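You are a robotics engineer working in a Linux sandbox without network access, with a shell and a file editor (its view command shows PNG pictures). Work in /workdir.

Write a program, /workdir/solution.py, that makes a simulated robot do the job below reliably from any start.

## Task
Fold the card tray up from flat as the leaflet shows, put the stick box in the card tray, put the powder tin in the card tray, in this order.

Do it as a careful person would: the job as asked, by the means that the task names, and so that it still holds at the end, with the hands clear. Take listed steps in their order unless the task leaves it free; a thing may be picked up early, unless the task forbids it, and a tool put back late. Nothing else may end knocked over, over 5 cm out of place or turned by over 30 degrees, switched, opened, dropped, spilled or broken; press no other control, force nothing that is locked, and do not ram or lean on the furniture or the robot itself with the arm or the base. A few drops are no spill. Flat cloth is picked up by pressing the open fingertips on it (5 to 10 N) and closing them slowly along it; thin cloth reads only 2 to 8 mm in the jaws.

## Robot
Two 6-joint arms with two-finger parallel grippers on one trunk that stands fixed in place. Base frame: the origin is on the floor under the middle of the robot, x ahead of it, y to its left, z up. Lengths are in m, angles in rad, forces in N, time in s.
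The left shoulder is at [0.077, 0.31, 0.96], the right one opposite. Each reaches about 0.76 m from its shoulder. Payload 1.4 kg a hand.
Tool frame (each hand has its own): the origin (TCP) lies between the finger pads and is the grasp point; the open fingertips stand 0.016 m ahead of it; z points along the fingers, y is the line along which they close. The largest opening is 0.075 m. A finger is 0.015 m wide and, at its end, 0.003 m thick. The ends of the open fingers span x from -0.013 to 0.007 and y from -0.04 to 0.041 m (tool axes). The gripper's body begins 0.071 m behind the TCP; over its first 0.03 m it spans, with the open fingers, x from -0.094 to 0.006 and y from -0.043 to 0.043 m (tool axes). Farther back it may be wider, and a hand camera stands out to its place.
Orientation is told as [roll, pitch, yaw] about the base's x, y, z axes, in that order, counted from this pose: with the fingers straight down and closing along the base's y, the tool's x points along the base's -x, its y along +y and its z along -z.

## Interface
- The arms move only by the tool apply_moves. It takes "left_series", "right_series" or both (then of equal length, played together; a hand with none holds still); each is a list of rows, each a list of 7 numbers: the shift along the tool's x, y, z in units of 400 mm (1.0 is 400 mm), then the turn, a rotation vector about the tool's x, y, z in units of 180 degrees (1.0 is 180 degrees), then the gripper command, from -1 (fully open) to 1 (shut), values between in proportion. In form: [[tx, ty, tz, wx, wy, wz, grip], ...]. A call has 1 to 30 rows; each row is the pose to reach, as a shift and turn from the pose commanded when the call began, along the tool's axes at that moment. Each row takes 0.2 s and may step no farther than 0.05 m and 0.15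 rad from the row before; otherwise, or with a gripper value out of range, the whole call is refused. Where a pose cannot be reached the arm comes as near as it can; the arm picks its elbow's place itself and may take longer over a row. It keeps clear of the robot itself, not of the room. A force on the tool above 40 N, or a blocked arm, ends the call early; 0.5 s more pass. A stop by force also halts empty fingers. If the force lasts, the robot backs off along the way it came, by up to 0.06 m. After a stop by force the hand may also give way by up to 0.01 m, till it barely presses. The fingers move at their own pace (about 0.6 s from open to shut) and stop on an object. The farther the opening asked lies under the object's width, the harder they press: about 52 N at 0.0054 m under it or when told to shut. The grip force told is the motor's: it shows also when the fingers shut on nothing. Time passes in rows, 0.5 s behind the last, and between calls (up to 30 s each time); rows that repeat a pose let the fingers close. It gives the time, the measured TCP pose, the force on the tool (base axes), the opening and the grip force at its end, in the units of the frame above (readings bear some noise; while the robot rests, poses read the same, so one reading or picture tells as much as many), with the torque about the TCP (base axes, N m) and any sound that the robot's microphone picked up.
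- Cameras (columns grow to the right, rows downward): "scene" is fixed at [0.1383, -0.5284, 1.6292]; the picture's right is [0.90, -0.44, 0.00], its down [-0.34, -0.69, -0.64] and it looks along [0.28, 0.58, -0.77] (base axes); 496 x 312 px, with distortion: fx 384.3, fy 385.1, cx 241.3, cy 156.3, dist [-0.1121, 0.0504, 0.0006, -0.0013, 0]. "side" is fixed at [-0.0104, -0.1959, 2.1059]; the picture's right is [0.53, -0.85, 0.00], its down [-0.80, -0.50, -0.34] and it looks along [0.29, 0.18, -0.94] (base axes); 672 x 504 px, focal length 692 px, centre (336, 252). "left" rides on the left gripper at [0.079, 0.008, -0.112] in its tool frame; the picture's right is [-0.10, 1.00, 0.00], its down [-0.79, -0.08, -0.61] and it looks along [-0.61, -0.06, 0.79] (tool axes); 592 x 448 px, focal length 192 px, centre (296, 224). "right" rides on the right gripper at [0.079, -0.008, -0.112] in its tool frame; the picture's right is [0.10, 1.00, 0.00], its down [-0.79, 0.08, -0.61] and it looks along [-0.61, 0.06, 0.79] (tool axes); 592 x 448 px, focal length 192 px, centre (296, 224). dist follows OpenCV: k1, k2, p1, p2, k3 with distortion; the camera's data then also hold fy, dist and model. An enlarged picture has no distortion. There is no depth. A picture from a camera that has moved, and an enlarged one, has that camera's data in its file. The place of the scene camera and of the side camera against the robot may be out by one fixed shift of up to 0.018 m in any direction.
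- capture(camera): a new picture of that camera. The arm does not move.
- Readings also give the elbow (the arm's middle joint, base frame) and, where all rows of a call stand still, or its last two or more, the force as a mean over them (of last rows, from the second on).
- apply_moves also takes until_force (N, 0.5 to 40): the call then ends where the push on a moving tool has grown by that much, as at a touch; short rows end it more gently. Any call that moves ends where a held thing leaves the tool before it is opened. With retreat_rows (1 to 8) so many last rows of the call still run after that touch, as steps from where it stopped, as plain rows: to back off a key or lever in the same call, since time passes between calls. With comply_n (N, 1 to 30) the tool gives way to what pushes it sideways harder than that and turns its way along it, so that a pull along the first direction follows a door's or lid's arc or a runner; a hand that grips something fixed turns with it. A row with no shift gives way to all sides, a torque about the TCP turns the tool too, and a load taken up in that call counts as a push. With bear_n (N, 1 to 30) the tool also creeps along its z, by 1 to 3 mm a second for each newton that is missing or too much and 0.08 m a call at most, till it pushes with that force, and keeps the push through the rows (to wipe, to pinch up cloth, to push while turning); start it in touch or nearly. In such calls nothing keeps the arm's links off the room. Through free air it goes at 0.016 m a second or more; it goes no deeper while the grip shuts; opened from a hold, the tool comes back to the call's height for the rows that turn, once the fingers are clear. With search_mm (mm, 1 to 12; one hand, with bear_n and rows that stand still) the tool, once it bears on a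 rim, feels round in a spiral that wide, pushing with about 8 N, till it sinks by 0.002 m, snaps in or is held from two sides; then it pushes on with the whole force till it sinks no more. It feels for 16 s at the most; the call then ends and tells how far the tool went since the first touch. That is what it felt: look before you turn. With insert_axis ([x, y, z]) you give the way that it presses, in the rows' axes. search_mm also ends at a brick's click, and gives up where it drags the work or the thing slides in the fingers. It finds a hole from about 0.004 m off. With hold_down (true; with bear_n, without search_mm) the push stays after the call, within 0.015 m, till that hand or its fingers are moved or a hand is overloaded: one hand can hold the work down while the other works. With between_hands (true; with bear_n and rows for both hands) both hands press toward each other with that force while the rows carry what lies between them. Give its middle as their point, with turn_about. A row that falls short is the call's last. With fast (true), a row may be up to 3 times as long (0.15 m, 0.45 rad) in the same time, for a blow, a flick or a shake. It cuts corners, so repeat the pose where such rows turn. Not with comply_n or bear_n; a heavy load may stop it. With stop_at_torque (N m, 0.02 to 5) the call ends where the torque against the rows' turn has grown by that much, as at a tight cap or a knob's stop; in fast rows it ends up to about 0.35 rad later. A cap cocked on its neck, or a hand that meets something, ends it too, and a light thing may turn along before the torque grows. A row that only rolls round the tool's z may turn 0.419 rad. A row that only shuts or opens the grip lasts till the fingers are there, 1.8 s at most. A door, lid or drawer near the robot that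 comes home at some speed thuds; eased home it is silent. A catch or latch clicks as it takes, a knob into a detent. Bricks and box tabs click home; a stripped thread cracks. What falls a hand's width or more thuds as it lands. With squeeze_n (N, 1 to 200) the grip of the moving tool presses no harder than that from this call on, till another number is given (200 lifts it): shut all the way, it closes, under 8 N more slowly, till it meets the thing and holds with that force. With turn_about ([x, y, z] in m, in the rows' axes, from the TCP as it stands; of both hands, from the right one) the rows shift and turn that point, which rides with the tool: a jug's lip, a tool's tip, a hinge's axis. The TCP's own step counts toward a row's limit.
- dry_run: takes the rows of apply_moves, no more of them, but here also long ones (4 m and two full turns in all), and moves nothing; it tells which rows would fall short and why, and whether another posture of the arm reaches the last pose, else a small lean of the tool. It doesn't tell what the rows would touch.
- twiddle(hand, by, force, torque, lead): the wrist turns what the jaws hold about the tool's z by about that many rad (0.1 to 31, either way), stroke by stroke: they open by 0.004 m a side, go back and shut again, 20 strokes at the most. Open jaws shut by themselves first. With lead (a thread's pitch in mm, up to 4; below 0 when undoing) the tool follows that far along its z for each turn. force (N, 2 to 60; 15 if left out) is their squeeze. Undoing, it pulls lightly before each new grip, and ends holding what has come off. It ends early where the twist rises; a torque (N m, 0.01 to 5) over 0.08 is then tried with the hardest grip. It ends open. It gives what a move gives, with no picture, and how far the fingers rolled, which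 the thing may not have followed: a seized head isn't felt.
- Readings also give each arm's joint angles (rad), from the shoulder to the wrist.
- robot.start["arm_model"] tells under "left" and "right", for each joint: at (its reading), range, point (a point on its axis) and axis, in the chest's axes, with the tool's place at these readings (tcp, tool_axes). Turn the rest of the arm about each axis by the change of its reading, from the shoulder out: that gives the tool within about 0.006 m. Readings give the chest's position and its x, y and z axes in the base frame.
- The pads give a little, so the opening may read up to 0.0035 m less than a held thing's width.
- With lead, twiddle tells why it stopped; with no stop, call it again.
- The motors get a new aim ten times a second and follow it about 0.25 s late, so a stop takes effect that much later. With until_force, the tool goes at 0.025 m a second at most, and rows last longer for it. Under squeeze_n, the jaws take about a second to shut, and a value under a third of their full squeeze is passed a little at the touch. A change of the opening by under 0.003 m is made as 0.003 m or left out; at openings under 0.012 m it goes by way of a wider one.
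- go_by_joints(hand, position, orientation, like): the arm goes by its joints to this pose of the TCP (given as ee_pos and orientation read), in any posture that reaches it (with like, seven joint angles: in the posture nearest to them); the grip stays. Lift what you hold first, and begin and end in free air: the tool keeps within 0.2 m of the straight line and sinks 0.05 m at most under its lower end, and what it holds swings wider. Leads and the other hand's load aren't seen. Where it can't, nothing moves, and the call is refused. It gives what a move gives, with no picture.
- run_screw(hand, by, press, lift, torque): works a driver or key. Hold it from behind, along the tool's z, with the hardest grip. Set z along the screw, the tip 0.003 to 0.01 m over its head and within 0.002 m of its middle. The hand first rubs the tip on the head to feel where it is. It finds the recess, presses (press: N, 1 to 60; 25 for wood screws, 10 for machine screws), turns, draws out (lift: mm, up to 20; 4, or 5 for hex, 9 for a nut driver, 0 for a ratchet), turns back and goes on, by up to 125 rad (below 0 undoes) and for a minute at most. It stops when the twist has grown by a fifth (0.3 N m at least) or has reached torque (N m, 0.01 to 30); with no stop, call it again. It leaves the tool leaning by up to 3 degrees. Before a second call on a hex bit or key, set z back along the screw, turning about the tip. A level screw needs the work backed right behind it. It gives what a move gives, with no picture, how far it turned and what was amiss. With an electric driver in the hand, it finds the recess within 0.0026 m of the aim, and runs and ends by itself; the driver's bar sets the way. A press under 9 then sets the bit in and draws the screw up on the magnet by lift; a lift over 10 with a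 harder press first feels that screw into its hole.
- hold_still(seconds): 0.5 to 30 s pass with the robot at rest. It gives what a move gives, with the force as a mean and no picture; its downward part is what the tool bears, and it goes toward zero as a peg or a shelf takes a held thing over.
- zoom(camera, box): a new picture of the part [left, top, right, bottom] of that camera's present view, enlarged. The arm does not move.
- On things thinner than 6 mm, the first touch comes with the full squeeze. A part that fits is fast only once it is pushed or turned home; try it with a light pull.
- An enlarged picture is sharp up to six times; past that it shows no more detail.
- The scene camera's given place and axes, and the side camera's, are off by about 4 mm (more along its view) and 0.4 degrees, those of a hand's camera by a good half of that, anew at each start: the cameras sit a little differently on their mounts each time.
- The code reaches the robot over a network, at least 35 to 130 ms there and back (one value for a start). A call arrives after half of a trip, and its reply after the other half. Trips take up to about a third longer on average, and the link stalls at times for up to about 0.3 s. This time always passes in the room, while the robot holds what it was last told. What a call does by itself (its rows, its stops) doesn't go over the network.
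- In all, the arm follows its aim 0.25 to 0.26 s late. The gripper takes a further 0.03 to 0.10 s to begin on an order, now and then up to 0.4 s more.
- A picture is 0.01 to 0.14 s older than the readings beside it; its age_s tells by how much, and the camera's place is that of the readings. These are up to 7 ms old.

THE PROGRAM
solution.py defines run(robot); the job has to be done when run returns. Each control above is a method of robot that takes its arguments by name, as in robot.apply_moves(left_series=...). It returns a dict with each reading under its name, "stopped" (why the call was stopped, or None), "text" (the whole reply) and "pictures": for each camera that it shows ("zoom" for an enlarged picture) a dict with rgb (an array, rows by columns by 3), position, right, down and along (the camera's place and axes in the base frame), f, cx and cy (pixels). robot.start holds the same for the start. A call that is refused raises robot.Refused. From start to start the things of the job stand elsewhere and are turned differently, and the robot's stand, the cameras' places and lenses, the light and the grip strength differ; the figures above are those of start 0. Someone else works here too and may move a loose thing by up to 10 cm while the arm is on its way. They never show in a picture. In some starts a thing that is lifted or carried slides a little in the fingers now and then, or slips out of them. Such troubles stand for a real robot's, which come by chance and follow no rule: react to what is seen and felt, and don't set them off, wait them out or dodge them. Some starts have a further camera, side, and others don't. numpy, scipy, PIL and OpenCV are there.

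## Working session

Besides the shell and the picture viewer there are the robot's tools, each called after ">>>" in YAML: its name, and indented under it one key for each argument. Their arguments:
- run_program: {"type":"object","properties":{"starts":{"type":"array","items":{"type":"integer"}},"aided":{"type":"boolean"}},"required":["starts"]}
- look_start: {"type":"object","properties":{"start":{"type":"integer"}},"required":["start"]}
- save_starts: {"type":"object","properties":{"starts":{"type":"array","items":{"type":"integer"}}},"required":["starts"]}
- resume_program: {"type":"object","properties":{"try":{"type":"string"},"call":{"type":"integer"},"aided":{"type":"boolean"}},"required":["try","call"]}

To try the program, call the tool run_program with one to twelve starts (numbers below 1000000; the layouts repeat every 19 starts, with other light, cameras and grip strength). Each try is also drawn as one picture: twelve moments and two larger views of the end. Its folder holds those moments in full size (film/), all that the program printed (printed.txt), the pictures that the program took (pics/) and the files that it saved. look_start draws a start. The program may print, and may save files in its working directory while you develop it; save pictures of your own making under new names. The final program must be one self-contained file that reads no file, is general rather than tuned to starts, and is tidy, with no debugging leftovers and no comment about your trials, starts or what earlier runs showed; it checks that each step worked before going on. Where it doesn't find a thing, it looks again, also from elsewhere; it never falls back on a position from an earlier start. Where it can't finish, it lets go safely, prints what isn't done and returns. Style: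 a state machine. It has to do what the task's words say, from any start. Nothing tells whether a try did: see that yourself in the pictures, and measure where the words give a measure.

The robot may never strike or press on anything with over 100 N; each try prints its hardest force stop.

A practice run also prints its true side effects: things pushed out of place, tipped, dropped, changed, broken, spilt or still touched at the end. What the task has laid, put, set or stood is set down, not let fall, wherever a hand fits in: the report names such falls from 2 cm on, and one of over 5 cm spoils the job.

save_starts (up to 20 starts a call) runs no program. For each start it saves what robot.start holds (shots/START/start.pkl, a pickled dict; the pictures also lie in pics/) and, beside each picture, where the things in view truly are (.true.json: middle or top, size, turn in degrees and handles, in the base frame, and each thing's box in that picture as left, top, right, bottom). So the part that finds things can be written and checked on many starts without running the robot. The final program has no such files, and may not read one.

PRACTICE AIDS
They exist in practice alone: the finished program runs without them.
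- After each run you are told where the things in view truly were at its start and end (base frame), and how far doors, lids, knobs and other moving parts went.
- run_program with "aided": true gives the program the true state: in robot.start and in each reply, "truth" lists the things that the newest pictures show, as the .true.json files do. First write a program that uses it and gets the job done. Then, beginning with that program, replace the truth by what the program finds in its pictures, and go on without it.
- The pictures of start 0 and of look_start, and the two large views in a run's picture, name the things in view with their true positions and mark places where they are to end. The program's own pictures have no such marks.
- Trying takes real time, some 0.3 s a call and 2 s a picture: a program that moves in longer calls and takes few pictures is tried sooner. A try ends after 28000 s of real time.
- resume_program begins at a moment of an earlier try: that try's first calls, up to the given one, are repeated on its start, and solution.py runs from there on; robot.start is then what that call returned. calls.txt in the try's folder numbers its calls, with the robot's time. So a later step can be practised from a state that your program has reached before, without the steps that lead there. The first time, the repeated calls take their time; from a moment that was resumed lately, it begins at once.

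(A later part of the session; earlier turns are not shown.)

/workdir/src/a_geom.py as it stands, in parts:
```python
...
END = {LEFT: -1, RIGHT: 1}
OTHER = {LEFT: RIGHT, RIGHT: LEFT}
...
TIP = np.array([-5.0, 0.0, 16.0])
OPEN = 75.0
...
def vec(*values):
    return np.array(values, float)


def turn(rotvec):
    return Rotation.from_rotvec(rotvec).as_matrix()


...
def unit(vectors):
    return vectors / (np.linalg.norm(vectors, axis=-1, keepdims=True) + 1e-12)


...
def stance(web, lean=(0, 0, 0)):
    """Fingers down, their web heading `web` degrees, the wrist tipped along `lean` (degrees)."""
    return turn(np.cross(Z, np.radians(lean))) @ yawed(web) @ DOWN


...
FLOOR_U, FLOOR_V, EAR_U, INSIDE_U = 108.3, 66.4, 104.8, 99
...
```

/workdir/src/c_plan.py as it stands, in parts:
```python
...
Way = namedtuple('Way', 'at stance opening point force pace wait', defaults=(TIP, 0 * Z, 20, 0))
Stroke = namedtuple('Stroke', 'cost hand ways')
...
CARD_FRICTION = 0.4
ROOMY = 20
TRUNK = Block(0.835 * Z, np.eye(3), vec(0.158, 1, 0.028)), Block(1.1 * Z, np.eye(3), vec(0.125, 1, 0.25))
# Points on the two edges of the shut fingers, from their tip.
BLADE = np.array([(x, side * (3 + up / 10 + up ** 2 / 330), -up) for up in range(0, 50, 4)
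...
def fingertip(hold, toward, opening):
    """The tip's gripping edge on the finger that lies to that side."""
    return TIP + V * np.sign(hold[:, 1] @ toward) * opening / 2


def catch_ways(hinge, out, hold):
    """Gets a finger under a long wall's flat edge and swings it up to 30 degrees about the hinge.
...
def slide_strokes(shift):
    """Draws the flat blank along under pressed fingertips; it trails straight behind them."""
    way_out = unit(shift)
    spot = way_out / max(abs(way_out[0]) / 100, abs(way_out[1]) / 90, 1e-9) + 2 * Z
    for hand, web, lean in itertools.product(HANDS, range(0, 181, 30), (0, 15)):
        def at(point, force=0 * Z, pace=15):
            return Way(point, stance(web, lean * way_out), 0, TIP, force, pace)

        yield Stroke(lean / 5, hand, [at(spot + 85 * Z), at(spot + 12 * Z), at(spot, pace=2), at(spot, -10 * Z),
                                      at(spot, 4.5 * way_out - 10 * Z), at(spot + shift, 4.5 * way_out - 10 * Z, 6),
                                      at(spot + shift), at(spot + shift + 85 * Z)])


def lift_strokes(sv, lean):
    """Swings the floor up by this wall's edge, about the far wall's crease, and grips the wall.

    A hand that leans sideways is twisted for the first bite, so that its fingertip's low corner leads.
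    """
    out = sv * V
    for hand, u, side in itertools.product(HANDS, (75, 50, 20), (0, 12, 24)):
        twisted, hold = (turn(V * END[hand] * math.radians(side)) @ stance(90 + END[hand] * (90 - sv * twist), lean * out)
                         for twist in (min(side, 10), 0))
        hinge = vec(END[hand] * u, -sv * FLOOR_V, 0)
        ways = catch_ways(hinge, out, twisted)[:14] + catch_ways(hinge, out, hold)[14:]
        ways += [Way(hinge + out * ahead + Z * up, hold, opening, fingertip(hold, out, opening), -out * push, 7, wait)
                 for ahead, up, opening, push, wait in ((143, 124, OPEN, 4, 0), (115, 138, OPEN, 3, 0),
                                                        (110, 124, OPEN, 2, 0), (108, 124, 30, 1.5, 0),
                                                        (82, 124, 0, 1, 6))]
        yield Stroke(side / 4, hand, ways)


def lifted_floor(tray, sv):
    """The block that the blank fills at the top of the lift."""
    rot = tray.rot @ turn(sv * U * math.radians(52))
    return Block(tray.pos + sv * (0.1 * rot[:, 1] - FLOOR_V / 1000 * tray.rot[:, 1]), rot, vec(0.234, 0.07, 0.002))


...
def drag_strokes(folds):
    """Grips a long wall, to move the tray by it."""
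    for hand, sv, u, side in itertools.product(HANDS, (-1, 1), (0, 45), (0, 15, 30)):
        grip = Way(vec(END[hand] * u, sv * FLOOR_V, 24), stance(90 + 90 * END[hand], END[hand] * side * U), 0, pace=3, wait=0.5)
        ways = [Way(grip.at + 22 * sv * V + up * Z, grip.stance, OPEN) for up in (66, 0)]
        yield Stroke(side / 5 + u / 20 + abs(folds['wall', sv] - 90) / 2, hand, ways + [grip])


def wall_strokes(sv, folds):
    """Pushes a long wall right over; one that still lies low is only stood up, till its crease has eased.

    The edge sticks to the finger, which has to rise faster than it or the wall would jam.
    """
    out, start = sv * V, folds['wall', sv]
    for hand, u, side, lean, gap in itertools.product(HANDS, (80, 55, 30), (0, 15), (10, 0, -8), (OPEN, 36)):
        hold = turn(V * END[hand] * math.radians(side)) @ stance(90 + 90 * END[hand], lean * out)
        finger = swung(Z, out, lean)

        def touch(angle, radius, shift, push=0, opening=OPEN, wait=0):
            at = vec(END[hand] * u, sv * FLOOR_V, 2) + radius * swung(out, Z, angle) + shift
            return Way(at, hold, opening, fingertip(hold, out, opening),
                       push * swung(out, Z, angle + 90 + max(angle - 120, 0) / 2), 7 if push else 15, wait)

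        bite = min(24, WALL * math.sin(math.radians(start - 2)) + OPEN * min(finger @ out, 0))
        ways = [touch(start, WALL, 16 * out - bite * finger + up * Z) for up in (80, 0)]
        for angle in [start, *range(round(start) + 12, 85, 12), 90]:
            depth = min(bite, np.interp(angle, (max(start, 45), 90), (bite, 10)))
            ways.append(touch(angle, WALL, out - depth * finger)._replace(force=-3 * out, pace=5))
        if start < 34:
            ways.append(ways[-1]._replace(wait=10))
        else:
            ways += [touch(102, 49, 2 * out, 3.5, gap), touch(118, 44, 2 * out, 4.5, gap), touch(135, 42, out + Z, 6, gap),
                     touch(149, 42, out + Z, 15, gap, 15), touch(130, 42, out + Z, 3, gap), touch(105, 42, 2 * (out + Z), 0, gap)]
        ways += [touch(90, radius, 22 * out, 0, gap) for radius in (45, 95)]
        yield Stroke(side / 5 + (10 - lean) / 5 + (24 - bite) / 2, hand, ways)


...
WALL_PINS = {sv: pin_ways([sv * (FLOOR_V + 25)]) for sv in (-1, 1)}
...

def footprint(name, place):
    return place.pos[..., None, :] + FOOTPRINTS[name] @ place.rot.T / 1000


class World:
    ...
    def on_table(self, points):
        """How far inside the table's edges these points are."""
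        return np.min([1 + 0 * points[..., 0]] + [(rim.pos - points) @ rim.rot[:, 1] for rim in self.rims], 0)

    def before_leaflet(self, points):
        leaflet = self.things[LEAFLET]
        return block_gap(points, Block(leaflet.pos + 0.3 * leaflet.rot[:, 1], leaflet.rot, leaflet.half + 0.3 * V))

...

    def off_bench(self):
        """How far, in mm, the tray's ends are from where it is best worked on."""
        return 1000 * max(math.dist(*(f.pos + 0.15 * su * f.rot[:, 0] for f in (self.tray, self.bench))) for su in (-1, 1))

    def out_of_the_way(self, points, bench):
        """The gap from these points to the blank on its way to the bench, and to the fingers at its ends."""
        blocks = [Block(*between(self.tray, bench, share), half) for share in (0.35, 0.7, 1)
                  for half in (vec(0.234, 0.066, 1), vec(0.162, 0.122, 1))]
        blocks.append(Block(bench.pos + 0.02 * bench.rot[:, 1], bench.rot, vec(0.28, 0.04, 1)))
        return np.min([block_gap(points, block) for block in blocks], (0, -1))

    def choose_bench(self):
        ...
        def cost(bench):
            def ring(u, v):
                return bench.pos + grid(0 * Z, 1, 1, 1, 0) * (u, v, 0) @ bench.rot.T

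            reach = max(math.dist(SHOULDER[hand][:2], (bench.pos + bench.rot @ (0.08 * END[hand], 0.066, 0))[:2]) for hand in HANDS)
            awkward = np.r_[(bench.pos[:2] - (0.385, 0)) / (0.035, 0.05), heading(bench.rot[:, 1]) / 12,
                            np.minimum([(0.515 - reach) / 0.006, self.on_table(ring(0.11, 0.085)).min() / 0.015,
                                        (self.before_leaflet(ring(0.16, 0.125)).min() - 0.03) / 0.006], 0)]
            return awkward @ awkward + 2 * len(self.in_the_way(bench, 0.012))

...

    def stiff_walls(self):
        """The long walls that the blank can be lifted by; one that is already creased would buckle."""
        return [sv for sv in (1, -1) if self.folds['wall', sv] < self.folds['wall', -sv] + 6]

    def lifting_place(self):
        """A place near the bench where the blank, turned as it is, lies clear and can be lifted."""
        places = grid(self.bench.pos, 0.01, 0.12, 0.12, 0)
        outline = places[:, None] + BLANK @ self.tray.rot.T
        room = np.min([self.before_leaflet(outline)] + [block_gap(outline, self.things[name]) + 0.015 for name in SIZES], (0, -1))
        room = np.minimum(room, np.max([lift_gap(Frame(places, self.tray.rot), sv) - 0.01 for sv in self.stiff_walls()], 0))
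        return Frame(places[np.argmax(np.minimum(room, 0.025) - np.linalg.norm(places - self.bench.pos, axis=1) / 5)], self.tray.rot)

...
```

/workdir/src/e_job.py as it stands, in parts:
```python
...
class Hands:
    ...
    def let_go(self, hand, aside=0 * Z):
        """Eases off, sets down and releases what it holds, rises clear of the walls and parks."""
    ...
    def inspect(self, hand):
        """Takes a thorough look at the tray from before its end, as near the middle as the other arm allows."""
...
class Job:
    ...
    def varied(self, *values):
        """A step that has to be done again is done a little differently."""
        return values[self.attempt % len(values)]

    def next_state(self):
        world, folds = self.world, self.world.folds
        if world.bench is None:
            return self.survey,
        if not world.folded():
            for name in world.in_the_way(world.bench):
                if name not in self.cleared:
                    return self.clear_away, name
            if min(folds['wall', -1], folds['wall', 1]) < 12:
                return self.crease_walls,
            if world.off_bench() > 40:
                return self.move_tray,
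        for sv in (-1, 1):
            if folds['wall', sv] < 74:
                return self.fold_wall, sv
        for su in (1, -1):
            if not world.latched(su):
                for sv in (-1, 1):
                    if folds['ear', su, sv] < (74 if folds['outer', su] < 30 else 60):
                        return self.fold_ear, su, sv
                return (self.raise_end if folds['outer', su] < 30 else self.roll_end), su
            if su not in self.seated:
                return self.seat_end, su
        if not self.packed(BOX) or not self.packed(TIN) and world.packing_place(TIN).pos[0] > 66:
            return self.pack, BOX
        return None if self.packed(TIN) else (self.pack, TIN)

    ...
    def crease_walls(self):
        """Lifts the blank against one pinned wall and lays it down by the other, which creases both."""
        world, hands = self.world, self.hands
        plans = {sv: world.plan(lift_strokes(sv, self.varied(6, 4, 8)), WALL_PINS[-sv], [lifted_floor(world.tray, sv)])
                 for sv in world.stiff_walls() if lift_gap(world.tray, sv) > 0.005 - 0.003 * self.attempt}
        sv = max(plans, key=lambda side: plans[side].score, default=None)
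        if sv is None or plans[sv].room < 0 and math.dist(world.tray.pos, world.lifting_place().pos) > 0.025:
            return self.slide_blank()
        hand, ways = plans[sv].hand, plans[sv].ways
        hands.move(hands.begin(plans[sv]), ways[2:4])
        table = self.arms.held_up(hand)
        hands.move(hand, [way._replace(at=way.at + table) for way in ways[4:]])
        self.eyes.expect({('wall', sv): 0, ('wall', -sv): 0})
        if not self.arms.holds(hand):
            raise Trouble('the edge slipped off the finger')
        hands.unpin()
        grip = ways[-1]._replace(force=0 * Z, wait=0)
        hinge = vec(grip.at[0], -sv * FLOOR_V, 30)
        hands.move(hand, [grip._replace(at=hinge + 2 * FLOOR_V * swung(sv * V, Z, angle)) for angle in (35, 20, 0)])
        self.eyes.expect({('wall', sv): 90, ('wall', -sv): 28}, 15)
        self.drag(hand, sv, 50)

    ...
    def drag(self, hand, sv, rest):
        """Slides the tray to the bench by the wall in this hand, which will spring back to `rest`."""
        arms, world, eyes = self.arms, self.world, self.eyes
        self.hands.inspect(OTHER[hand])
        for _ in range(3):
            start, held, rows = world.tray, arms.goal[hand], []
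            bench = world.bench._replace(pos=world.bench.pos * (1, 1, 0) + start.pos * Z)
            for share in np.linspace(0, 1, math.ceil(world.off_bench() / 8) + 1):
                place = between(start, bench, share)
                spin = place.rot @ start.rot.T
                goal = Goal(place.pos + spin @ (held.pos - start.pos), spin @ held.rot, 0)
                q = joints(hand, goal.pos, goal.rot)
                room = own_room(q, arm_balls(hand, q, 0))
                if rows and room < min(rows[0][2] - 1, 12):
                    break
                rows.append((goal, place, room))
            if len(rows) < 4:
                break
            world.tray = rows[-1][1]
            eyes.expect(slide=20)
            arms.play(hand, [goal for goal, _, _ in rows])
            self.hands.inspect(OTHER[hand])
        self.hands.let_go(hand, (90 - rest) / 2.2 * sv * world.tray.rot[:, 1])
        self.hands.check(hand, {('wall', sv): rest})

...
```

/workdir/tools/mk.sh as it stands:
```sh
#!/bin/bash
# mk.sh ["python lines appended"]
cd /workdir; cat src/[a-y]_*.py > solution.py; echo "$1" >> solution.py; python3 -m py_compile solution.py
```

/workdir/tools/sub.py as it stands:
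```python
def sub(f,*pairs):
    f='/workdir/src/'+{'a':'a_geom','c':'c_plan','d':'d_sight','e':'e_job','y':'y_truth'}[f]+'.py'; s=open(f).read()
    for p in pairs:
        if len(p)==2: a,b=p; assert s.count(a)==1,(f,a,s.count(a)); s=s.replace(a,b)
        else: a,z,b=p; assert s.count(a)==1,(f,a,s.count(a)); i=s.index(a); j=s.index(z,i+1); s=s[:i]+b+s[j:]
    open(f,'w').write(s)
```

```bash
cd /workdir && python3 - <<'E'
exec(open('/workdir/tools/sub.py').read())
sub('c',("def lift_strokes(sv, lean):","def lifted_floor(",'''def grip_ways(u, sv, hold):
    """Comes down over a long wall that is at least half up, and shuts on it."""
    grip = Way(vec(u, sv * FLOOR_V, 24), hold, 0, pace=3, wait=0.5)
    return [Way(grip.at + 22 * sv * V + up * Z, hold, OPEN) for up in (66, 0)] + [grip]


def lift_strokes(sv, folds, lean):
    """Swings the floor up by this wall, about the far wall's crease, and ends with this wall gripped.

    A hand that leans sideways is twisted for the first bite, so that its fingertip's low corner leads.
    """
    out = sv * V
    for hand, u, side in itertools.product(HANDS, (75, 50, 20), (0, 12, 24)):
        twisted, hold = (turn(V * END[hand] * math.radians(side)) @ stance(90 + END[hand] * (90 - sv * twist), lean * out)
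                         for twist in (min(side, 10), 0))
        hinge = vec(END[hand] * u, -sv * FLOOR_V, 0)
        if folds['wall', sv] < HALF_UP:
            ways = catch_ways(hinge, out, twisted)[:14] + catch_ways(hinge, out, hold)[14:]
            arc = (143, 124, OPEN, 4), (115, 138, OPEN, 3), (110, 124, OPEN, 2), (108, 124, 30, 1.5)
        else:
            ways, arc = grip_ways(hinge[0], sv, hold), ((133, 24, 0, 0), (125, 67, 0, 0), (105, 102, 0, 0))
        ways += [Way(hinge + out * ahead + Z * up, hold, opening, fingertip(hold, out, opening), -out * push, 7)
                 for ahead, up, opening, push in arc]
        ways.append(Way(hinge + out * 82 + Z * 124, hold, 0, TIP, -out, 7, 6))
        yield Stroke(side / 4 + (folds['wall', sv] < HALF_UP) * (folds['wall', sv] + 5), hand, ways)


'''),
("        grip = Way(vec(END[hand] * u, sv * FLOOR_V, 24), stance(90 + 90","def wall_strokes(",'''        yield Stroke(side / 5 + u / 20 + abs(folds['wall', sv] - 90) / 2, hand,
                     grip_ways(END[hand] * u, sv, stance(90 + 90 * END[hand], END[hand] * side * U)))


'''),
("        if start < 34:","        if start < HALF_UP:"),
("ROOMY = 20\n","ROOMY = 20\nCREASED, HALF_UP = 12, 34\n"),
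("    def stiff_walls(self):","    def lifting_place(",""),
("for sv in self.stiff_walls()], 0))","for sv in (-1, 1)], 0))"),
('''    def off_bench(self):
''','    def out_of_the_way(',''),
("def footprint(name, place):",'''def apart(tray, other):
    """How far, in mm, the tray's ends move from one place to the other."""
    return 1000 * max(math.dist(*(place.pos + 0.15 * su * place.rot[:, 0] for place in (tray, other))) for su in (-1, 1))


def footprint(name, place):'''),
("""self.on_table(ring(0.11, 0.085)).min() / 0.015,
                                        (self.before_leaflet(ring(0.16, 0.125)).min() - 0.03) / 0.006], 0)]""",
"""self.on_table(ring(0.11, 0.085)).min() / 0.015,
                                        (ring(0.11, 0.066)[:, 0].min() - 0.29) / 0.015,
                                        (self.before_leaflet(ring(0.165, 0.11)).min() - 0.03) / 0.005], 0)]"""),
("""it trails straight behind them.\"\"\"
    way_out = unit(shift)
""","""it trails straight behind them, and they lag.\"\"\"
    way_out = unit(shift)
    shift = shift + 20 * way_out
"""))
sub('e',("""            if min(folds['wall', -1], folds['wall', 1]) < 12:
                return self.crease_walls,
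            if world.off_bench() > 40:
""","""            (low, _), (high, side) = sorted((folds['wall', sv], sv) for sv in (-1, 1))
            if low < CREASED:
                return (self.fold_wall, side) if CREASED < high < HALF_UP else (self.crease_walls,)
            if high > HALF_UP and apart(world.tray, world.bench) > 40:
"""),
("""lift_strokes(sv, self.varied(6, 4, 8)), WALL_PINS[-sv], [lifted_floor(world.tray, sv)])
                 for sv in world.stiff_walls() if""","""lift_strokes(sv, world.folds, self.varied(6, 4, 8)), WALL_PINS[-sv], [lifted_floor(world.tray, sv)])
                 for sv in (1, -1) if"""),
("plans[sv].room < 0 and math.dist(world.tray.pos, world.lifting_place().pos) > 0.025:","plans[sv].room < 8 - 3 * self.attempt and apart(world.tray, world.lifting_place()) > 15:"),
("""        self.hands.inspect(OTHER[hand])
        for _ in range(3):
""","""        recoil = (90 - rest) / 2.2 * sv * world.bench.rot[:, 1]
        self.hands.inspect(OTHER[hand])
        for _ in range(3):
"""),
("which will spring back to `rest`.","which recoils as it springs back to `rest`."),
("world.bench.pos * (1, 1, 0) + start.pos * Z)","world.bench.pos * (1, 1, 0) + start.pos * Z + recoil / 1000)"),
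("math.ceil(world.off_bench() / 8) + 1","math.ceil(apart(start, bench) / 8) + 1"),
("self.hands.let_go(hand, (90 - rest) / 2.2 * sv * world.tray.rot[:, 1])","self.hands.let_go(hand, recoil)"))
E
grep -n "off_bench\|stiff_walls" src/*.py tools/*.py; cat tools/fake2.py | head -50
```

```text
"""plans the whole job offline: python3 tools/fake2.py "range(19)" [v]"""
exec(open('/workdir/tools/vis.py').read())
from multiprocessing import Pool
class Fake:
    class Refused(Exception): pass
    def __init__(s,n): s.start,T=shot(n); s.start['truth']=list(T.values()); s.rows=0; s.n=n; s.worst=(99,'')
    def apply_moves(s,**k):
        r=dict(s.start,stopped=None,truth=[],pictures={},text=''); G=J.arms.goal
        for h in HANDS:
            r[h+'_ee_pos']=G[h].pos; r[h+'_orientation']=OLD['to_rpy'](G[h].rot); r[h+'_grip_width']=G[h].opening/1000 or (.036 if SPY.state[:4] in('pack','clea') else .002)
            if h+'_series' in k:
                a=np.vstack([np.zeros(7),k[h+'_series']]); s.rows+=len(a)-1; Q=Rotation.from_rotvec(a[:,3:6]*math.pi)
                if np.linalg.norm(np.diff(a[:,:3],axis=0),axis=1).max()*.4>.05 or (Q[:-1].inv()*Q[1:]).magnitude().max()>.15: say('STEP TOO LONG')
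        if k.get('squeeze_n')==10 and 'roll' in SPY.state: J.arms.clicks+=2
        return r
    def go_by_joints(s,**k): return dict(stopped=None)
    hold_still=capture=go_by_joints
def look(s,h,**k):
    if s.world.tray is None: s.world.tray=Frame(*OLD['tray_truth'](SPY.T))
    s.unseen=set(); return None,None
def locate(s,n,*a):
    if n in s.world.things and math.dist(s.world.things[n].pos[:2],s.world.tray.pos[:2])<.07: s.world.things[n]=s.world.things[n]._replace(rot=s.world.tray.rot)
    T=SPY.T; s.world.things.setdefault(n,Block(vec(*T[n]['centre']),yawed(T[n]['yaw']*(n==BOX)),SIZES[n]/2000)); return True
class NoView:
    def camera(s,*a): pass
Eyes.look,Eyes.locate,Eyes.view=look,locate,lambda s,h:NoView()
table=lambda:rich(pickle.load(open(f'/workdir/shots/{SPY.r.n}/table.pkl','rb')))
find_leaflet=lambda *a:(1,table()[0]); find_rims=lambda *a:table()[1]
CRAMPED=-999
@wrap(World,'plan')
def _(old,s,*a,**k):
    p=old(s,*a,**k)
    WHY[id(p.ways)]=why(s,p,k.get('touched',HINGES))
    if 'touched' in k and not SPY.plan: SPY.plan=f'room {p.room:.0f} <{WHY[id(p.ways)]}> {p.hand[0]} {p.room-p.score:.0f}'
    return p
WHY={}
def why(W,p,touched):
    R={}; B={}
    for tag,h,ways,t in [('',p.hand,p.ways,touched)]+([('P',OTHER[p.hand],[p.pin],HINGES[:2] if p.pin.at[2]>20 else ())] if p.pin else []):
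        g=goal_of(W.tray,stacked(ways)); q=joints(h,g.pos,g.rot); q=np.stack([q,strained(h,q,g.wrench)]); b=B[tag]=arm_balls(h,q,g.opening)
        for j in range(6): R[f'{tag}j{j+1}']=2*np.degrees(np.minimum(q-JOINT_LOW,JOINT_HIGH-q)[...,j]).min()
        R[tag+'trunk']=1000*(np.minimum(*(block_gap(b,x) for x in TRUNK))-RADII)[...,:30].min(); R[tag+'table']=1000*(b[0,...,2]-RADII-W.tray.pos[2])[...,8:].min()
        for n,(bl,first,sl) in zip(W.things|panel_blocks(W.tray,W.folds),W.obstacles(t)): R[tag+(n[0] if isinstance(n,tuple) else n[-3:])+str(len(R))*0]=min(1000*(block_gap(b[0],bl)-RADII+sl)[...,first:].min(),R.get(tag+n[0],99))
    if p.pin: R['arms']=1000*arm_gap(B['P'],B['']).min(); R['grip']=pin_grip(stacked([p.pin]),p.ways)[0]/2
    k=min(R,key=R.get); return k if R[k]<p.room+1 else 'other'
@wrap(Hands,'work')
def _(old,s,p): old(s,p)
_begin=Hands.begin
def begin(s,p): SPY.plan=SPY.plan.replace(f' {p.hand[0]} ',f' <{WHY[id(p.ways)]}> {p.hand[0]} ',1); return _begin(s,p)
Hands.begin=begin
```

```bash
cd /workdir && python3 tools/fake2.py "range(19)" | sed 's/raise. [89]arms, //g; s/roll. 6inner, //g' | cut -c1-200
tools/mk.sh "MAX_TROUBLE=4"
```

```text
0 [380   0] 0: clearbox 20other, 
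1 [380   0] 0: 
2 [365   0] 0: clearbox 20other, 
3 [395  15] -6: roll+ 1arms, 
4 [380   0] 0: 
5 [380 -15] 0: 
6 [410  15] 0: roll+ 2arms, packtin 5top, 
7 [380  15] 6: 
8 [395   0] 0: cleartin 20other, ear+- 2other, raise+ 7arms, 
9 [380   0] 0: ear+- 4other, raise+ 7arms, packbox 3other, 
10 [335   0] 0: cleartin 20other, ear++ 9tin, 
11 [425  90] -6: clearbox 20other, 
12 [365  15] 6: cleartin 20other, raise+ 7arms, ear-- 5trunk, 
13 [395 -15] -6: clearbox 20other, ear+- 1other, roll+ 4arms, 
14 [395   0] 0: 
15 [395   0] 0: ear+- 3other, raise+ 7arms, ear-- 5other, 
16 [380  15] 0: 
17 [380   0] 0: clearbox 19box, 
18 [380   0] 0: 
```

>>> run_program:
  starts: [39,40,44,47,48,49,51,53,54,55,56]
  aided: true

```text
start 39: the program ran to its end; ended at 1139 s after 436 calls; force stops 0; side effects: none; picture: runs/076_start39/film.png
truly, at the start (base frame, m): card tray middle [0.328, 0.004, 0.744], turned -53.0 degrees; stick box middle [0.454, 0.35, 0.753], turned -176.0 degrees; card tray inside top [0.331, 0.007, 0.745], turned -53.0 degrees; powder tin middle [0.492, -0.265, 0.764], turned -172.0 degrees; card tray front wall middle [0.251, -0.053, 0.744], turned to 0.0 degrees (shut 90.0, open 0.0); card tray right front ear middle [0.332, -0.16, 0.744], turned to 0.0 degrees (shut 90.0, open 0.0); card tray right outer wall middle [0.409, -0.106, 0.744], turned to 0.0 degrees (shut 90.0, open 0.0); card tray right wall top middle [0.429, -0.132, 0.744], turned to 0.0 degrees (shut 90.0, open 0.0); card tray right inner wall middle [0.448, -0.158, 0.744], turned to 0.0 degrees (shut 90.0, open 0.0); card tray left back ear middle [0.323, 0.169, 0.744], turned to 0.0 degrees (shut 90.0, open 0.0); card tray left outer wall middle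 [0.246, 0.115, 0.744], turned to 0.0 degrees (shut 90.0, open 0.0); card tray left wall top middle [0.227, 0.141, 0.744], turned to 0.0 degrees (shut 90.0, open 0.0); card tray back wall middle [0.405, 0.061, 0.744], turned to 0.0 degrees (shut 90.0, open 0.0); card tray right back ear middle [0.484, -0.048, 0.744], turned to 0.0 degrees (shut 90.0, open 0.0); card tray left inner wall middle [0.208, 0.166, 0.744], turned to 0.0 degrees (shut 90.0, open 0.0); card tray left front ear middle [0.172, 0.056, 0.744], turned to 0.0 degrees (shut 90.0, open 0.0)
truly, at the end (base frame, m): card tray middle [0.344, -0.021, 0.744], turned -100.0 degrees; stick box middle [0.344, 0.008, 0.756], turned 80.0 degrees; card tray inside top [0.348, -0.022, 0.745], turned -100.0 degrees; powder tin middle [0.329, -0.083, 0.767], turned -1.0 degrees; card tray right wall top middle [0.326, -0.125, 0.802], turned to 88.5 degrees (shut 90.0, open 0.0); card tray right outer wall middle [0.325, -0.128, 0.773], turned to 89.5 degrees (shut 90.0, open 0.0); card tray right inner wall middle [0.326, -0.121, 0.773], turned to 90.7 degrees (shut 90.0, open 0.0); card tray left wall top middle [0.363, 0.082, 0.802], turned to 88.6 degrees (shut 90.0, open 0.0); card tray left front ear middle [0.327, 0.089, 0.772], turned to 89.6 degrees (shut 90.0, open 0.0); card tray left outer wall middle [0.364, 0.086, 0.773], turned to 89.5 degrees (shut 90.0, open 0.0); card tray left inner wall middle [0.362, 0.079, 0.773], turned to 90.7 degrees (shut 90.0, open 0.0); card tray left back ear middle [0.399, 0.076, 0.772], turned to 89.6 degrees (shut 90.0, open 0.0); card tray front wall middle [0.279, -0.009, 0.773], turned to 89.4 degrees (shut 90.0, open 0.0); card tray back wall middle [0.41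, -0.033, 0.773], turned to 89.4 degrees (shut 90.0, open 0.0)
truly, parts that move: card tray front wall turns from 90 (shut) to 0 (open) degrees: 0 at the start, 0 to 146.9 on the way, 89.4 at the end; card tray right front ear turns from 90 (shut) to 0 (open) degrees: 0 at the start, -27.9 to 152 on the way, 89.6 at the end; card tray right outer wall turns from 90 (shut) to 0 (open) degrees: 0 at the start, 0 to 90.6 on the way, 89.5 at the end; card tray right wall top turns from 90 (shut) to 0 (open) degrees: 0 at the start, 0 to 99.6 on the way, 88.5 at the end; card tray right inner wall turns from 90 (shut) to 0 (open) degrees: 0 at the start, 0 to 106.5 on the way, 90.7 at the end; card tray left back ear turns from 90 (shut) to 0 (open) degrees: 0 at the start, -27.9 to 146.6 on the way, 89.6 at the end; card tray left outer wall turns from 90 (shut) to 0 (open) degrees: 0 at the start, 0 to 90.5 on the way, 89.5 at the end; card tray left wall top turns from 90 (shut) to 0 (open) degrees: 0 at the start, 0 to 99.8 on the way, 88.6 at the end
Done.

start 40: the program ran to its end; ended at 320 s after 112 calls; force stops 0; side effects: none; picture: runs/076_start40/film.png
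truly, at the start (base frame, m): card tray middle [0.306, -0.031, 0.747], turned 88.0 degrees; stick box middle [0.438, 0.179, 0.756], turned -53.0 degrees; card tray inside top [0.302, -0.031, 0.748], turned 88.0 degrees; powder tin middle [0.386, -0.413, 0.767], turned 52.0 degrees; card tray right outer wall middle [0.312, 0.106, 0.747], turned to 0.0 degrees (shut 90.0, open 0.0); card tray right back ear middle [0.217, 0.107, 0.747], turned to 0.0 degrees (shut 90.0, open 0.0); card tray right wall top middle [0.313, 0.138, 0.747], turned to 0.0 degrees (shut 90.0, open 0.0); card tray back wall middle [0.211, -0.028, 0.747], turned to 0.0 degrees (shut 90.0, open 0.0); card tray right inner wall middle [0.314, 0.17, 0.747], turned to 0.0 degrees (shut 90.0, open 0.0); card tray right front ear middle [0.406, 0.099, 0.747], turned to 0.0 degrees (shut 90.0, open 0.0); card tray front wall middle [0.402, -0.035, 0.747], turned to 0.0 degrees (shut 90.0, open 0.0); card tray left outer wall middle [0.301, -0.169, 0.747], turned to 0.0 degrees (shut 90.0, open 0.0); card tray left back ear middle [0.207, -0.162, 0.747], turned to 0.0 degrees (shut 90.0, open 0.0); card tray left front ear middle [0.395, -0.17, 0.747], turned to 0.0 degrees (shut 90.0, open 0.0); card tray left wall top middle [0.3, -0.201, 0.747], turned to 0.0 degrees (shut 90.0, open 0.0); card tray left inner wall middle [0.298, -0.233, 0.747], turned to 0.0 degrees (shut 90.0, open 0.0)
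truly, at the end (base frame, m): card tray middle [0.296, 0.012, 0.747], turned 88.0 degrees; stick box middle [0.539, 0.198, 0.756], turned -7.0 degrees; card tray inside top [0.292, 0.012, 0.748], turned 88.0 degrees; powder tin middle [0.386, -0.413, 0.767], turned 52.0 degrees; card tray right inner wall middle [0.304, 0.213, 0.747], turned to -0.0 degrees (shut 90.0, open 0.0); card tray left inner wall middle [0.288, -0.19, 0.747], turned to -0.0 degrees (shut 90.0, open 0.0); card tray right wall top middle [0.302, 0.182, 0.747], turned to -0.0 degrees (shut 90.0, open 0.0); card tray left wall top middle [0.289, -0.158, 0.747], turned to -0.0 degrees (shut 90.0, open 0.0); card tray right back ear middle [0.21, 0.15, 0.759], turned to 0.0 degrees (shut 90.0, open 0.0); card tray right outer wall middle [0.301, 0.149, 0.747], turned to 0.1 degrees (shut 90.0, open 0.0); card tray left outer wall middle [0.29, -0.125, 0.747], turned to 0.0 degrees (shut 90.0, open 0.0); card tray right front ear middle [0.394, 0.143, 0.754], turned to -0.5 degrees (shut 90.0, open 0.0); card tray left back ear middle [0.199, -0.119, 0.759], turned to -0.0 degrees (shut 90.0, open 0.0); card tray left front ear middle [0.384, -0.126, 0.754], turned to -0.5 degrees (shut 90.0, open 0.0); card tray back wall middle [0.203, 0.015, 0.76], turned to 27.0 degrees (shut 90.0, open 0.0); card tray front wall middle [0.39, 0.008, 0.755], turned to 16.1 degrees (shut 90.0, open 0.0)
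truly, parts that move: card tray right outer wall turns from 90 (shut) to 0 (open) degrees: 0 at the start, 0 to 2 on the way, 0.1 at the end; card tray right back ear turns from 90 (shut) to 0 (open) degrees: 0 at the start, 0 to 0.1 on the way, 0 at the end; card tray right wall top turns from 90 (shut) to 0 (open) degrees: 0 at the start, 0 to 0 on the way, -0 at the end; card tray back wall turns from 90 (shut) to 0 (open) degrees: 0 at the start, 0 to 52.8 on the way, 27 at the end; card tray right inner wall turns from 90 (shut) to 0 (open) degrees: 0 at the start, 0 to 0 on the way, -0 at the end; card tray right front ear turns from 90 (shut) to 0 (open) degrees: 0 at the start, -0.5 to 0.1 on the way, -0.5 at the end; card tray front wall turns from 90 (shut) to 0 (open) degrees: 0 at the start, 0 to 35.1 on the way, 16.1 at the end; card tray left outer wall turns from 90 (shut) to 0 (open) degrees: 0 at the start, 0 to 1.9 on the way, 0 at the end
crease_walls: the right arm stopped short: out of reach
fold_wall: there is no room for the hands
fold_wall: there is no room for the hands

start 44: the program ran to its end; ended at 1491 s after 578 calls; force stops 0; side effects: none; picture: runs/076_start44/film.png
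truly, at the start (base frame, m): card tray middle [0.492, 0.069, 0.736], turned -60.0 degrees; stick box middle [0.353, 0.342, 0.746], turned 81.0 degrees; card tray inside top [0.495, 0.071, 0.738], turned -60.0 degrees; powder tin middle [0.71, -0.207, 0.757], turned -148.0 degrees; card tray left inner wall middle [0.391, 0.244, 0.736], turned to 0.0 degrees (shut 90.0, open 0.0); card tray left wall top middle [0.407, 0.216, 0.736], turned to 0.0 degrees (shut 90.0, open 0.0); card tray left outer wall middle [0.423, 0.188, 0.736], turned to 0.0 degrees (shut 90.0, open 0.0)
truly, at the end (base frame, m): card tray middle [0.395, -0.009, 0.736], turned -87.0 degrees; stick box middle [0.388, 0.021, 0.749], turned -87.0 degrees; card tray inside top [0.399, -0.009, 0.738], turned -87.0 degrees; powder tin middle [0.71, -0.207, 0.757], turned -148.0 degrees; card tray right wall top middle [0.401, -0.114, 0.795], turned to 88.2 degrees (shut 90.0, open 0.0); card tray right front ear middle [0.364, -0.116, 0.764], turned to 89.6 degrees (shut 90.0, open 0.0); card tray left wall top middle [0.388, 0.096, 0.795], turned to 88.1 degrees (shut 90.0, open 0.0); card tray right outer wall middle [0.401, -0.117, 0.766], turned to 89.5 degrees (shut 90.0, open 0.0); card tray left front ear middle [0.352, 0.094, 0.764], turned to 89.6 degrees (shut 90.0, open 0.0); card tray right inner wall middle [0.401, -0.11, 0.766], turned to 91.1 degrees (shut 90.0, open 0.0); card tray left outer wall middle [0.388, 0.099, 0.766], turned to 89.5 degrees (shut 90.0, open 0.0); card tray left inner wall middle [0.389, 0.092, 0.766], turned to 91.2 degrees (shut 90.0, open 0.0); card tray right back ear middle [0.438, -0.112, 0.764], turned to 89.6 degrees (shut 90.0, open 0.0); card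 tray left back ear middle [0.425, 0.098, 0.764], turned to 89.6 degrees (shut 90.0, open 0.0); card tray front wall middle [0.328, -0.013, 0.766], turned to 89.8 degrees (shut 90.0, open 0.0); card tray back wall middle [0.461, -0.005, 0.766], turned to 90.0 degrees (shut 90.0, open 0.0)
truly, parts that move: card tray left inner wall turns from 90 (shut) to 0 (open) degrees: 0 at the start, 0 to 112.7 on the way, 91.2 at the end; card tray left wall top turns from 90 (shut) to 0 (open) degrees: 0 at the start, 0 to 99.7 on the way, 88.1 at the end; card tray left outer wall turns from 90 (shut) to 0 (open) degrees: 0 at the start, 0 to 90.5 on the way, 89.5 at the end; card tray left front ear turns from 90 (shut) to 0 (open) degrees: 0 at the start, -6.6 to 152.4 on the way, 89.6 at the end; card tray front wall turns from 90 (shut) to 0 (open) degrees: 0 at the start, 0 to 137.9 on the way, 89.8 at the end; card tray left back ear turns from 90 (shut) to 0 (open) degrees: 0 at the start, -7.5 to 154.3 on the way, 89.6 at the end; card tray back wall turns from 90 (shut) to 0 (open) degrees: 0 at the start, 0 to 138.4 on the way, 90 at the end; card tray right front ear turns from 90 (shut) to 0 (open) degrees: 0 at the start, -6.6 to 154 on the way, 89.6 at the end
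pack: the powder tin is out of reach
pack: the powder tin is out of reach
pack: the powder tin is out of reach

start 47: the program ran to its end; ended at 1506 s after 568 calls; force stops 0; side effects: none; picture: runs/076_start47/film.png
truly, at the start (base frame, m): card tray middle [0.477, -0.064, 0.736], turned -70.0 degrees; stick box middle [0.708, 0.13, 0.746], turned -93.0 degrees; card tray inside top [0.481, -0.062, 0.738], turned -70.0 degrees; powder tin middle [0.517, -0.414, 0.757], turned -40.0 degrees; card tray right front ear middle [0.436, -0.223, 0.736], turned to 0.0 degrees (shut 90.0, open 0.0); card tray front wall middle [0.388, -0.097, 0.736], turned to 0.0 degrees (shut 90.0, open 0.0); card tray right outer wall middle [0.525, -0.193, 0.736], turned to 0.0 degrees (shut 90.0, open 0.0); card tray right wall top middle [0.537, -0.223, 0.736], turned to 0.0 degrees (shut 90.0, open 0.0); card tray right inner wall middle [0.548, -0.253, 0.736], turned to 0.0 degrees (shut 90.0, open 0.0); card tray left front ear middle [0.342, 0.03, 0.736], turned to 0.0 degrees (shut 90.0, open 0.0); card tray right back ear middle [0.613, -0.157, 0.736], turned to 0.0 degrees (shut 90.0, open 0.0); card tray left outer wall middle [0.43, 0.065, 0.736], turned to 0.0 degrees (shut 90.0, open 0.0); card tray back wall middle [0.567, -0.031, 0.736], turned to 0.0 degrees (shut 90.0, open 0.0); card tray left wall top middle [0.418, 0.095, 0.736], turned to 0.0 degrees (shut 90.0, open 0.0); card tray left inner wall middle [0.407, 0.125, 0.736], turned to 0.0 degrees (shut 90.0, open 0.0); card tray left back ear middle [0.519, 0.095, 0.736], turned to 0.0 degrees (shut 90.0, open 0.0)
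truly, at the end (base frame, m): card tray middle [0.387, -0.036, 0.736], turned -90.0 degrees; stick box middle [0.385, -0.009, 0.749], turned -91.0 degrees; card tray inside top [0.391, -0.036, 0.738], turned -90.0 degrees; powder tin middle [0.383, -0.104, 0.76], turned -11.0 degrees; card tray right wall top middle [0.387, -0.142, 0.795], turned to 89.2 degrees (shut 90.0, open 0.0); card tray right front ear middle [0.35, -0.141, 0.764], turned to 89.6 degrees (shut 90.0, open 0.0); card tray right outer wall middle [0.387, -0.145, 0.766], turned to 89.5 degrees (shut 90.0, open 0.0); card tray right inner wall middle [0.387, -0.138, 0.766], turned to 90.1 degrees (shut 90.0, open 0.0); card tray right back ear middle [0.424, -0.142, 0.765], turned to 89.6 degrees (shut 90.0, open 0.0); card tray left wall top middle [0.388, 0.069, 0.795], turned to 88.0 degrees (shut 90.0, open 0.0); card tray left front ear middle [0.351, 0.069, 0.764], turned to 89.6 degrees (shut 90.0, open 0.0); card tray left outer wall middle [0.388, 0.072, 0.766], turned to 89.5 degrees (shut 90.0, open 0.0); card tray left inner wall middle [0.388, 0.065, 0.766], turned to 91.3 degrees (shut 90.0, open 0.0); card tray left back ear middle [0.425, 0.069, 0.765], turned to 89.6 degrees (shut 90.0, open 0.0); card tray front wall middle [0.321, -0.036, 0.766], turned to 89.9 degrees (shut 90.0, open 0.0); card tray back wall middle [0.454, -0.037, 0.766], turned to 89.4 degrees (shut 90.0, open 0.0)
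truly, parts that move: card tray right front ear turns from 90 (shut) to 0 (open) degrees: 0 at the start, -70.4 to 153.2 on the way, 89.6 at the end; card tray front wall turns from 90 (shut) to 0 (open) degrees: 0 at the start, 0 to 158.5 on the way, 89.9 at the end; card tray right outer wall turns from 90 (shut) to 0 (open) degrees: 0 at the start, 0 to 90.5 on the way, 89.5 at the end; card tray right wall top turns from 90 (shut) to 0 (open) degrees: 0 at the start, 0 to 89.3 on the way, 89.2 at the end; card tray right inner wall turns from 90 (shut) to 0 (open) degrees: 0 at the start, 0 to 107.5 on the way, 90.1 at the end; card tray left front ear turns from 90 (shut) to 0 (open) degrees: 0 at the start, -70.4 to 152.1 on the way, 89.6 at the end; card tray right back ear turns from 90 (shut) to 0 (open) degrees: 0 at the start, -17.7 to 150.2 on the way, 89.6 at the end; card tray left outer wall turns from 90 (shut) to 0 (open) degrees: 0 at the start, 0 to 90.5 on the way, 89.5 at the end
Done.

start 48: the program ran to its end; ended at 1636 s after 628 calls; force stops 0; side effects: none; picture: runs/076_start48/film.png
truly, at the start (base frame, m): card tray middle [0.303, 0.166, 0.749], turned -59.0 degrees; stick box middle [0.424, 0.426, 0.758], turned 142.0 degrees; card tray inside top [0.306, 0.168, 0.75], turned -59.0 degrees; powder tin middle [0.46, -0.131, 0.769], turned 161.0 degrees; card tray left back ear middle [0.315, 0.33, 0.749], turned to 0.0 degrees (shut 90.0, open 0.0); card tray left wall top middle [0.216, 0.312, 0.749], turned to 0.0 degrees (shut 90.0, open 0.0); card tray left inner wall middle [0.2, 0.34, 0.749], turned to 0.0 degrees (shut 90.0, open 0.0); card tray left outer wall middle [0.233, 0.285, 0.749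], turned to 0.0 degrees (shut 90.0, open 0.0); card tray back wall middle [0.385, 0.215, 0.749], turned to 0.0 degrees (shut 90.0, open 0.0); card tray left front ear middle [0.153, 0.234, 0.749], turned to 0.0 degrees (shut 90.0, open 0.0); card tray right inner wall middle [0.406, -0.007, 0.749], turned to 0.0 degrees (shut 90.0, open 0.0); card tray front wall middle [0.221, 0.117, 0.749], turned to 0.0 degrees (shut 90.0, open 0.0); card tray right front ear middle [0.291, 0.002, 0.749], turned to 0.0 degrees (shut 90.0, open 0.0); card tray right wall top middle [0.39, 0.02, 0.749], turned to 0.0 degrees (shut 90.0, open 0.0); card tray right outer wall middle [0.373, 0.048, 0.749], turned to 0.0 degrees (shut 90.0, open 0.0); leaflet middle [0.57, 0.146, 0.88], turned -76.0 degrees
truly, at the end (base frame, m): card tray middle [0.33, -0.042, 0.749], turned -78.0 degrees; stick box middle [0.324, -0.012, 0.761], turned 102.0 degrees; card tray inside top [0.334, -0.041, 0.75], turned -78.0 degrees; powder tin middle [0.341, -0.107, 0.772], turned -129.0 degrees; card tray right wall top middle [0.351, -0.145, 0.807], turned to 87.6 degrees (shut 90.0, open 0.0); card tray right front ear middle [0.315, -0.152, 0.776], turned to 89.6 degrees (shut 90.0, open 0.0); card tray right outer wall middle [0.352, -0.148, 0.778], turned to 89.5 degrees (shut 90.0, open 0.0); card tray right inner wall middle [0.35, -0.141, 0.778], turned to 91.6 degrees (shut 90.0, open 0.0); card tray right back ear middle [0.387, -0.137, 0.777], turned to 89.6 degrees (shut 90.0, open 0.0); card tray left wall top middle [0.308, 0.061, 0.807], turned to 88.6 degrees (shut 90.0, open 0.0); card tray left outer wall middle [0.308, 0.064, 0.778], turned to 89.5 degrees (shut 90.0, open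 0.0); card tray left back ear middle [0.345, 0.069, 0.777], turned to 89.6 degrees (shut 90.0, open 0.0); card tray left inner wall middle [0.309, 0.057, 0.778], turned to 90.7 degrees (shut 90.0, open 0.0); card tray left front ear middle [0.273, 0.054, 0.776], turned to 89.6 degrees (shut 90.0, open 0.0); card tray front wall middle [0.265, -0.055, 0.778], turned to 90.6 degrees (shut 90.0, open 0.0); leaflet middle [0.57, 0.146, 0.88], turned -76.0 degrees
truly, parts that move: card tray left back ear turns from 90 (shut) to 0 (open) degrees: 0 at the start, -14.6 to 152.3 on the way, 89.6 at the end; card tray left wall top turns from 90 (shut) to 0 (open) degrees: 0 at the start, -1.5 to 99.6 on the way, 88.6 at the end; card tray left inner wall turns from 90 (shut) to 0 (open) degrees: 0 at the start, -1.5 to 109.4 on the way, 90.7 at the end; card tray left outer wall turns from 90 (shut) to 0 (open) degrees: 0 at the start, -0.6 to 90.5 on the way, 89.5 at the end; card tray back wall turns from 90 (shut) to 0 (open) degrees: 0 at the start, 0 to 141.8 on the way, 89.4 at the end; card tray left front ear turns from 90 (shut) to 0 (open) degrees: 0 at the start, -24.8 to 150.6 on the way, 89.6 at the end; card tray right inner wall turns from 90 (shut) to 0 (open) degrees: 0 at the start, 0 to 111.9 on the way, 91.6 at the end; card tray front wall turns from 90 (shut) to 0 (open) degrees: 0 at the start, 0 to 145.1 on the way, 90.6 at the end
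fold_ear: the right arm stopped short: out of reach
Done.

start 49: the program ran to its end; ended at 1267 s after 479 calls; force stops 0; side effects: none; picture: runs/076_start49/film.png
truly, at the start (base frame, m): card tray middle [0.539, -0.036, 0.745], turned -61.0 degrees; stick box middle [0.353, 0.245, 0.755], turned -29.0 degrees; card tray inside top [0.543, -0.034, 0.747], turned -61.0 degrees; powder tin middle [0.543, -0.276, 0.766], turned 163.0 degrees; card tray left front ear middle [0.392, 0.037, 0.745], turned to 0.0 degrees (shut 90.0, open 0.0); card tray left inner wall middle [0.442, 0.141, 0.745], turned to 0.0 degrees (shut 90.0, open 0.0); card tray left wall top middle [0.458, 0.113, 0.745], turned to 0.0 degrees (shut 90.0, open 0.0); card tray left outer wall middle [0.473, 0.085, 0.745], turned to 0.0 degrees (shut 90.0, open 0.0); card tray front wall middle [0.455, -0.082, 0.745], turned to 0.0 degrees (shut 90.0, open 0.0); card tray left back ear middle [0.557, 0.127, 0.745], turned to 0.0 degrees (shut 90.0, open 0.0); card tray back wall middle [0.623, 0.01, 0.745], turned to 0.0 degrees (shut 90.0, open 0.0); card tray right front ear middle [0.521, -0.199, 0.745], turned to 0.0 degrees (shut 90.0, open 0.0); card tray right outer wall middle [0.605, -0.157, 0.745], turned to 0.0 degrees (shut 90.0, open 0.0)
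truly, at the end (base frame, m): card tray middle [0.384, 0.029, 0.745], turned -90.0 degrees; stick box middle [0.523, 0.305, 0.755], turned 16.0 degrees; card tray inside top [0.388, 0.029, 0.747], turned -90.0 degrees; powder tin middle [0.543, -0.276, 0.766], turned 163.0 degrees; card tray left front ear middle [0.309, 0.163, 0.773], turned to -13.0 degrees (shut 90.0, open 0.0); card tray left inner wall middle [0.383, 0.231, 0.745], turned to 0.0 degrees (shut 90.0, open 0.0); card tray left wall top middle [0.383, 0.199, 0.745], turned to 0.0 degrees (shut 90.0, open 0.0); card tray right inner wall middle [0.385, -0.173, 0.745], turned to 0.0 degrees (shut 90.0, open 0.0); card tray left outer wall middle [0.384, 0.167, 0.745], turned to 0.0 degrees (shut 90.0, open 0.0); card tray right front ear middle [0.31, -0.105, 0.773], turned to -13.2 degrees (shut 90.0, open 0.0); card tray right wall top middle [0.384, -0.141, 0.745], turned to -0.0 degrees (shut 90.0, open 0.0); card tray left back ear middle [0.468, 0.164, 0.767], turned to -0.0 degrees (shut 90.0, open 0.0); card tray right outer wall middle [0.384, -0.108, 0.745], turned to 0.1 degrees (shut 90.0, open 0.0); card tray right back ear middle [0.468, -0.105, 0.767], turned to -0.0 degrees (shut 90.0, open 0.0); card tray front wall middle [0.316, 0.029, 0.774], turned to 87.7 degrees (shut 90.0, open 0.0); card tray back wall middle [0.469, 0.029, 0.768], turned to 50.8 degrees (shut 90.0, open 0.0)
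truly, parts that move: card tray left front ear turns from 90 (shut) to 0 (open) degrees: 0 at the start, -28 to 0.1 on the way, -13 at the end; card tray left inner wall turns from 90 (shut) to 0 (open) degrees: 0 at the start, 0 to 0 on the way, 0 at the end; card tray left wall top turns from 90 (shut) to 0 (open) degrees: 0 at the start, 0 to 0.1 on the way, 0 at the end; card tray left outer wall turns from 90 (shut) to 0 (open) degrees: 0 at the start, 0 to 1.9 on the way, 0 at the end; card tray front wall turns from 90 (shut) to 0 (open) degrees: 0 at the start, 0 to 146.9 on the way, 87.7 at the end; card tray left back ear turns from 90 (shut) to 0 (open) degrees: 0 at the start, 0 to 0 on the way, -0 at the end; card tray back wall turns from 90 (shut) to 0 (open) degrees: 0 at the start, 0 to 92.6 on the way, 50.8 at the end; card tray right front ear turns from 90 (shut) to 0 (open) degrees: 0 at the start, -28 to 0 on the way, -13.2 at the end
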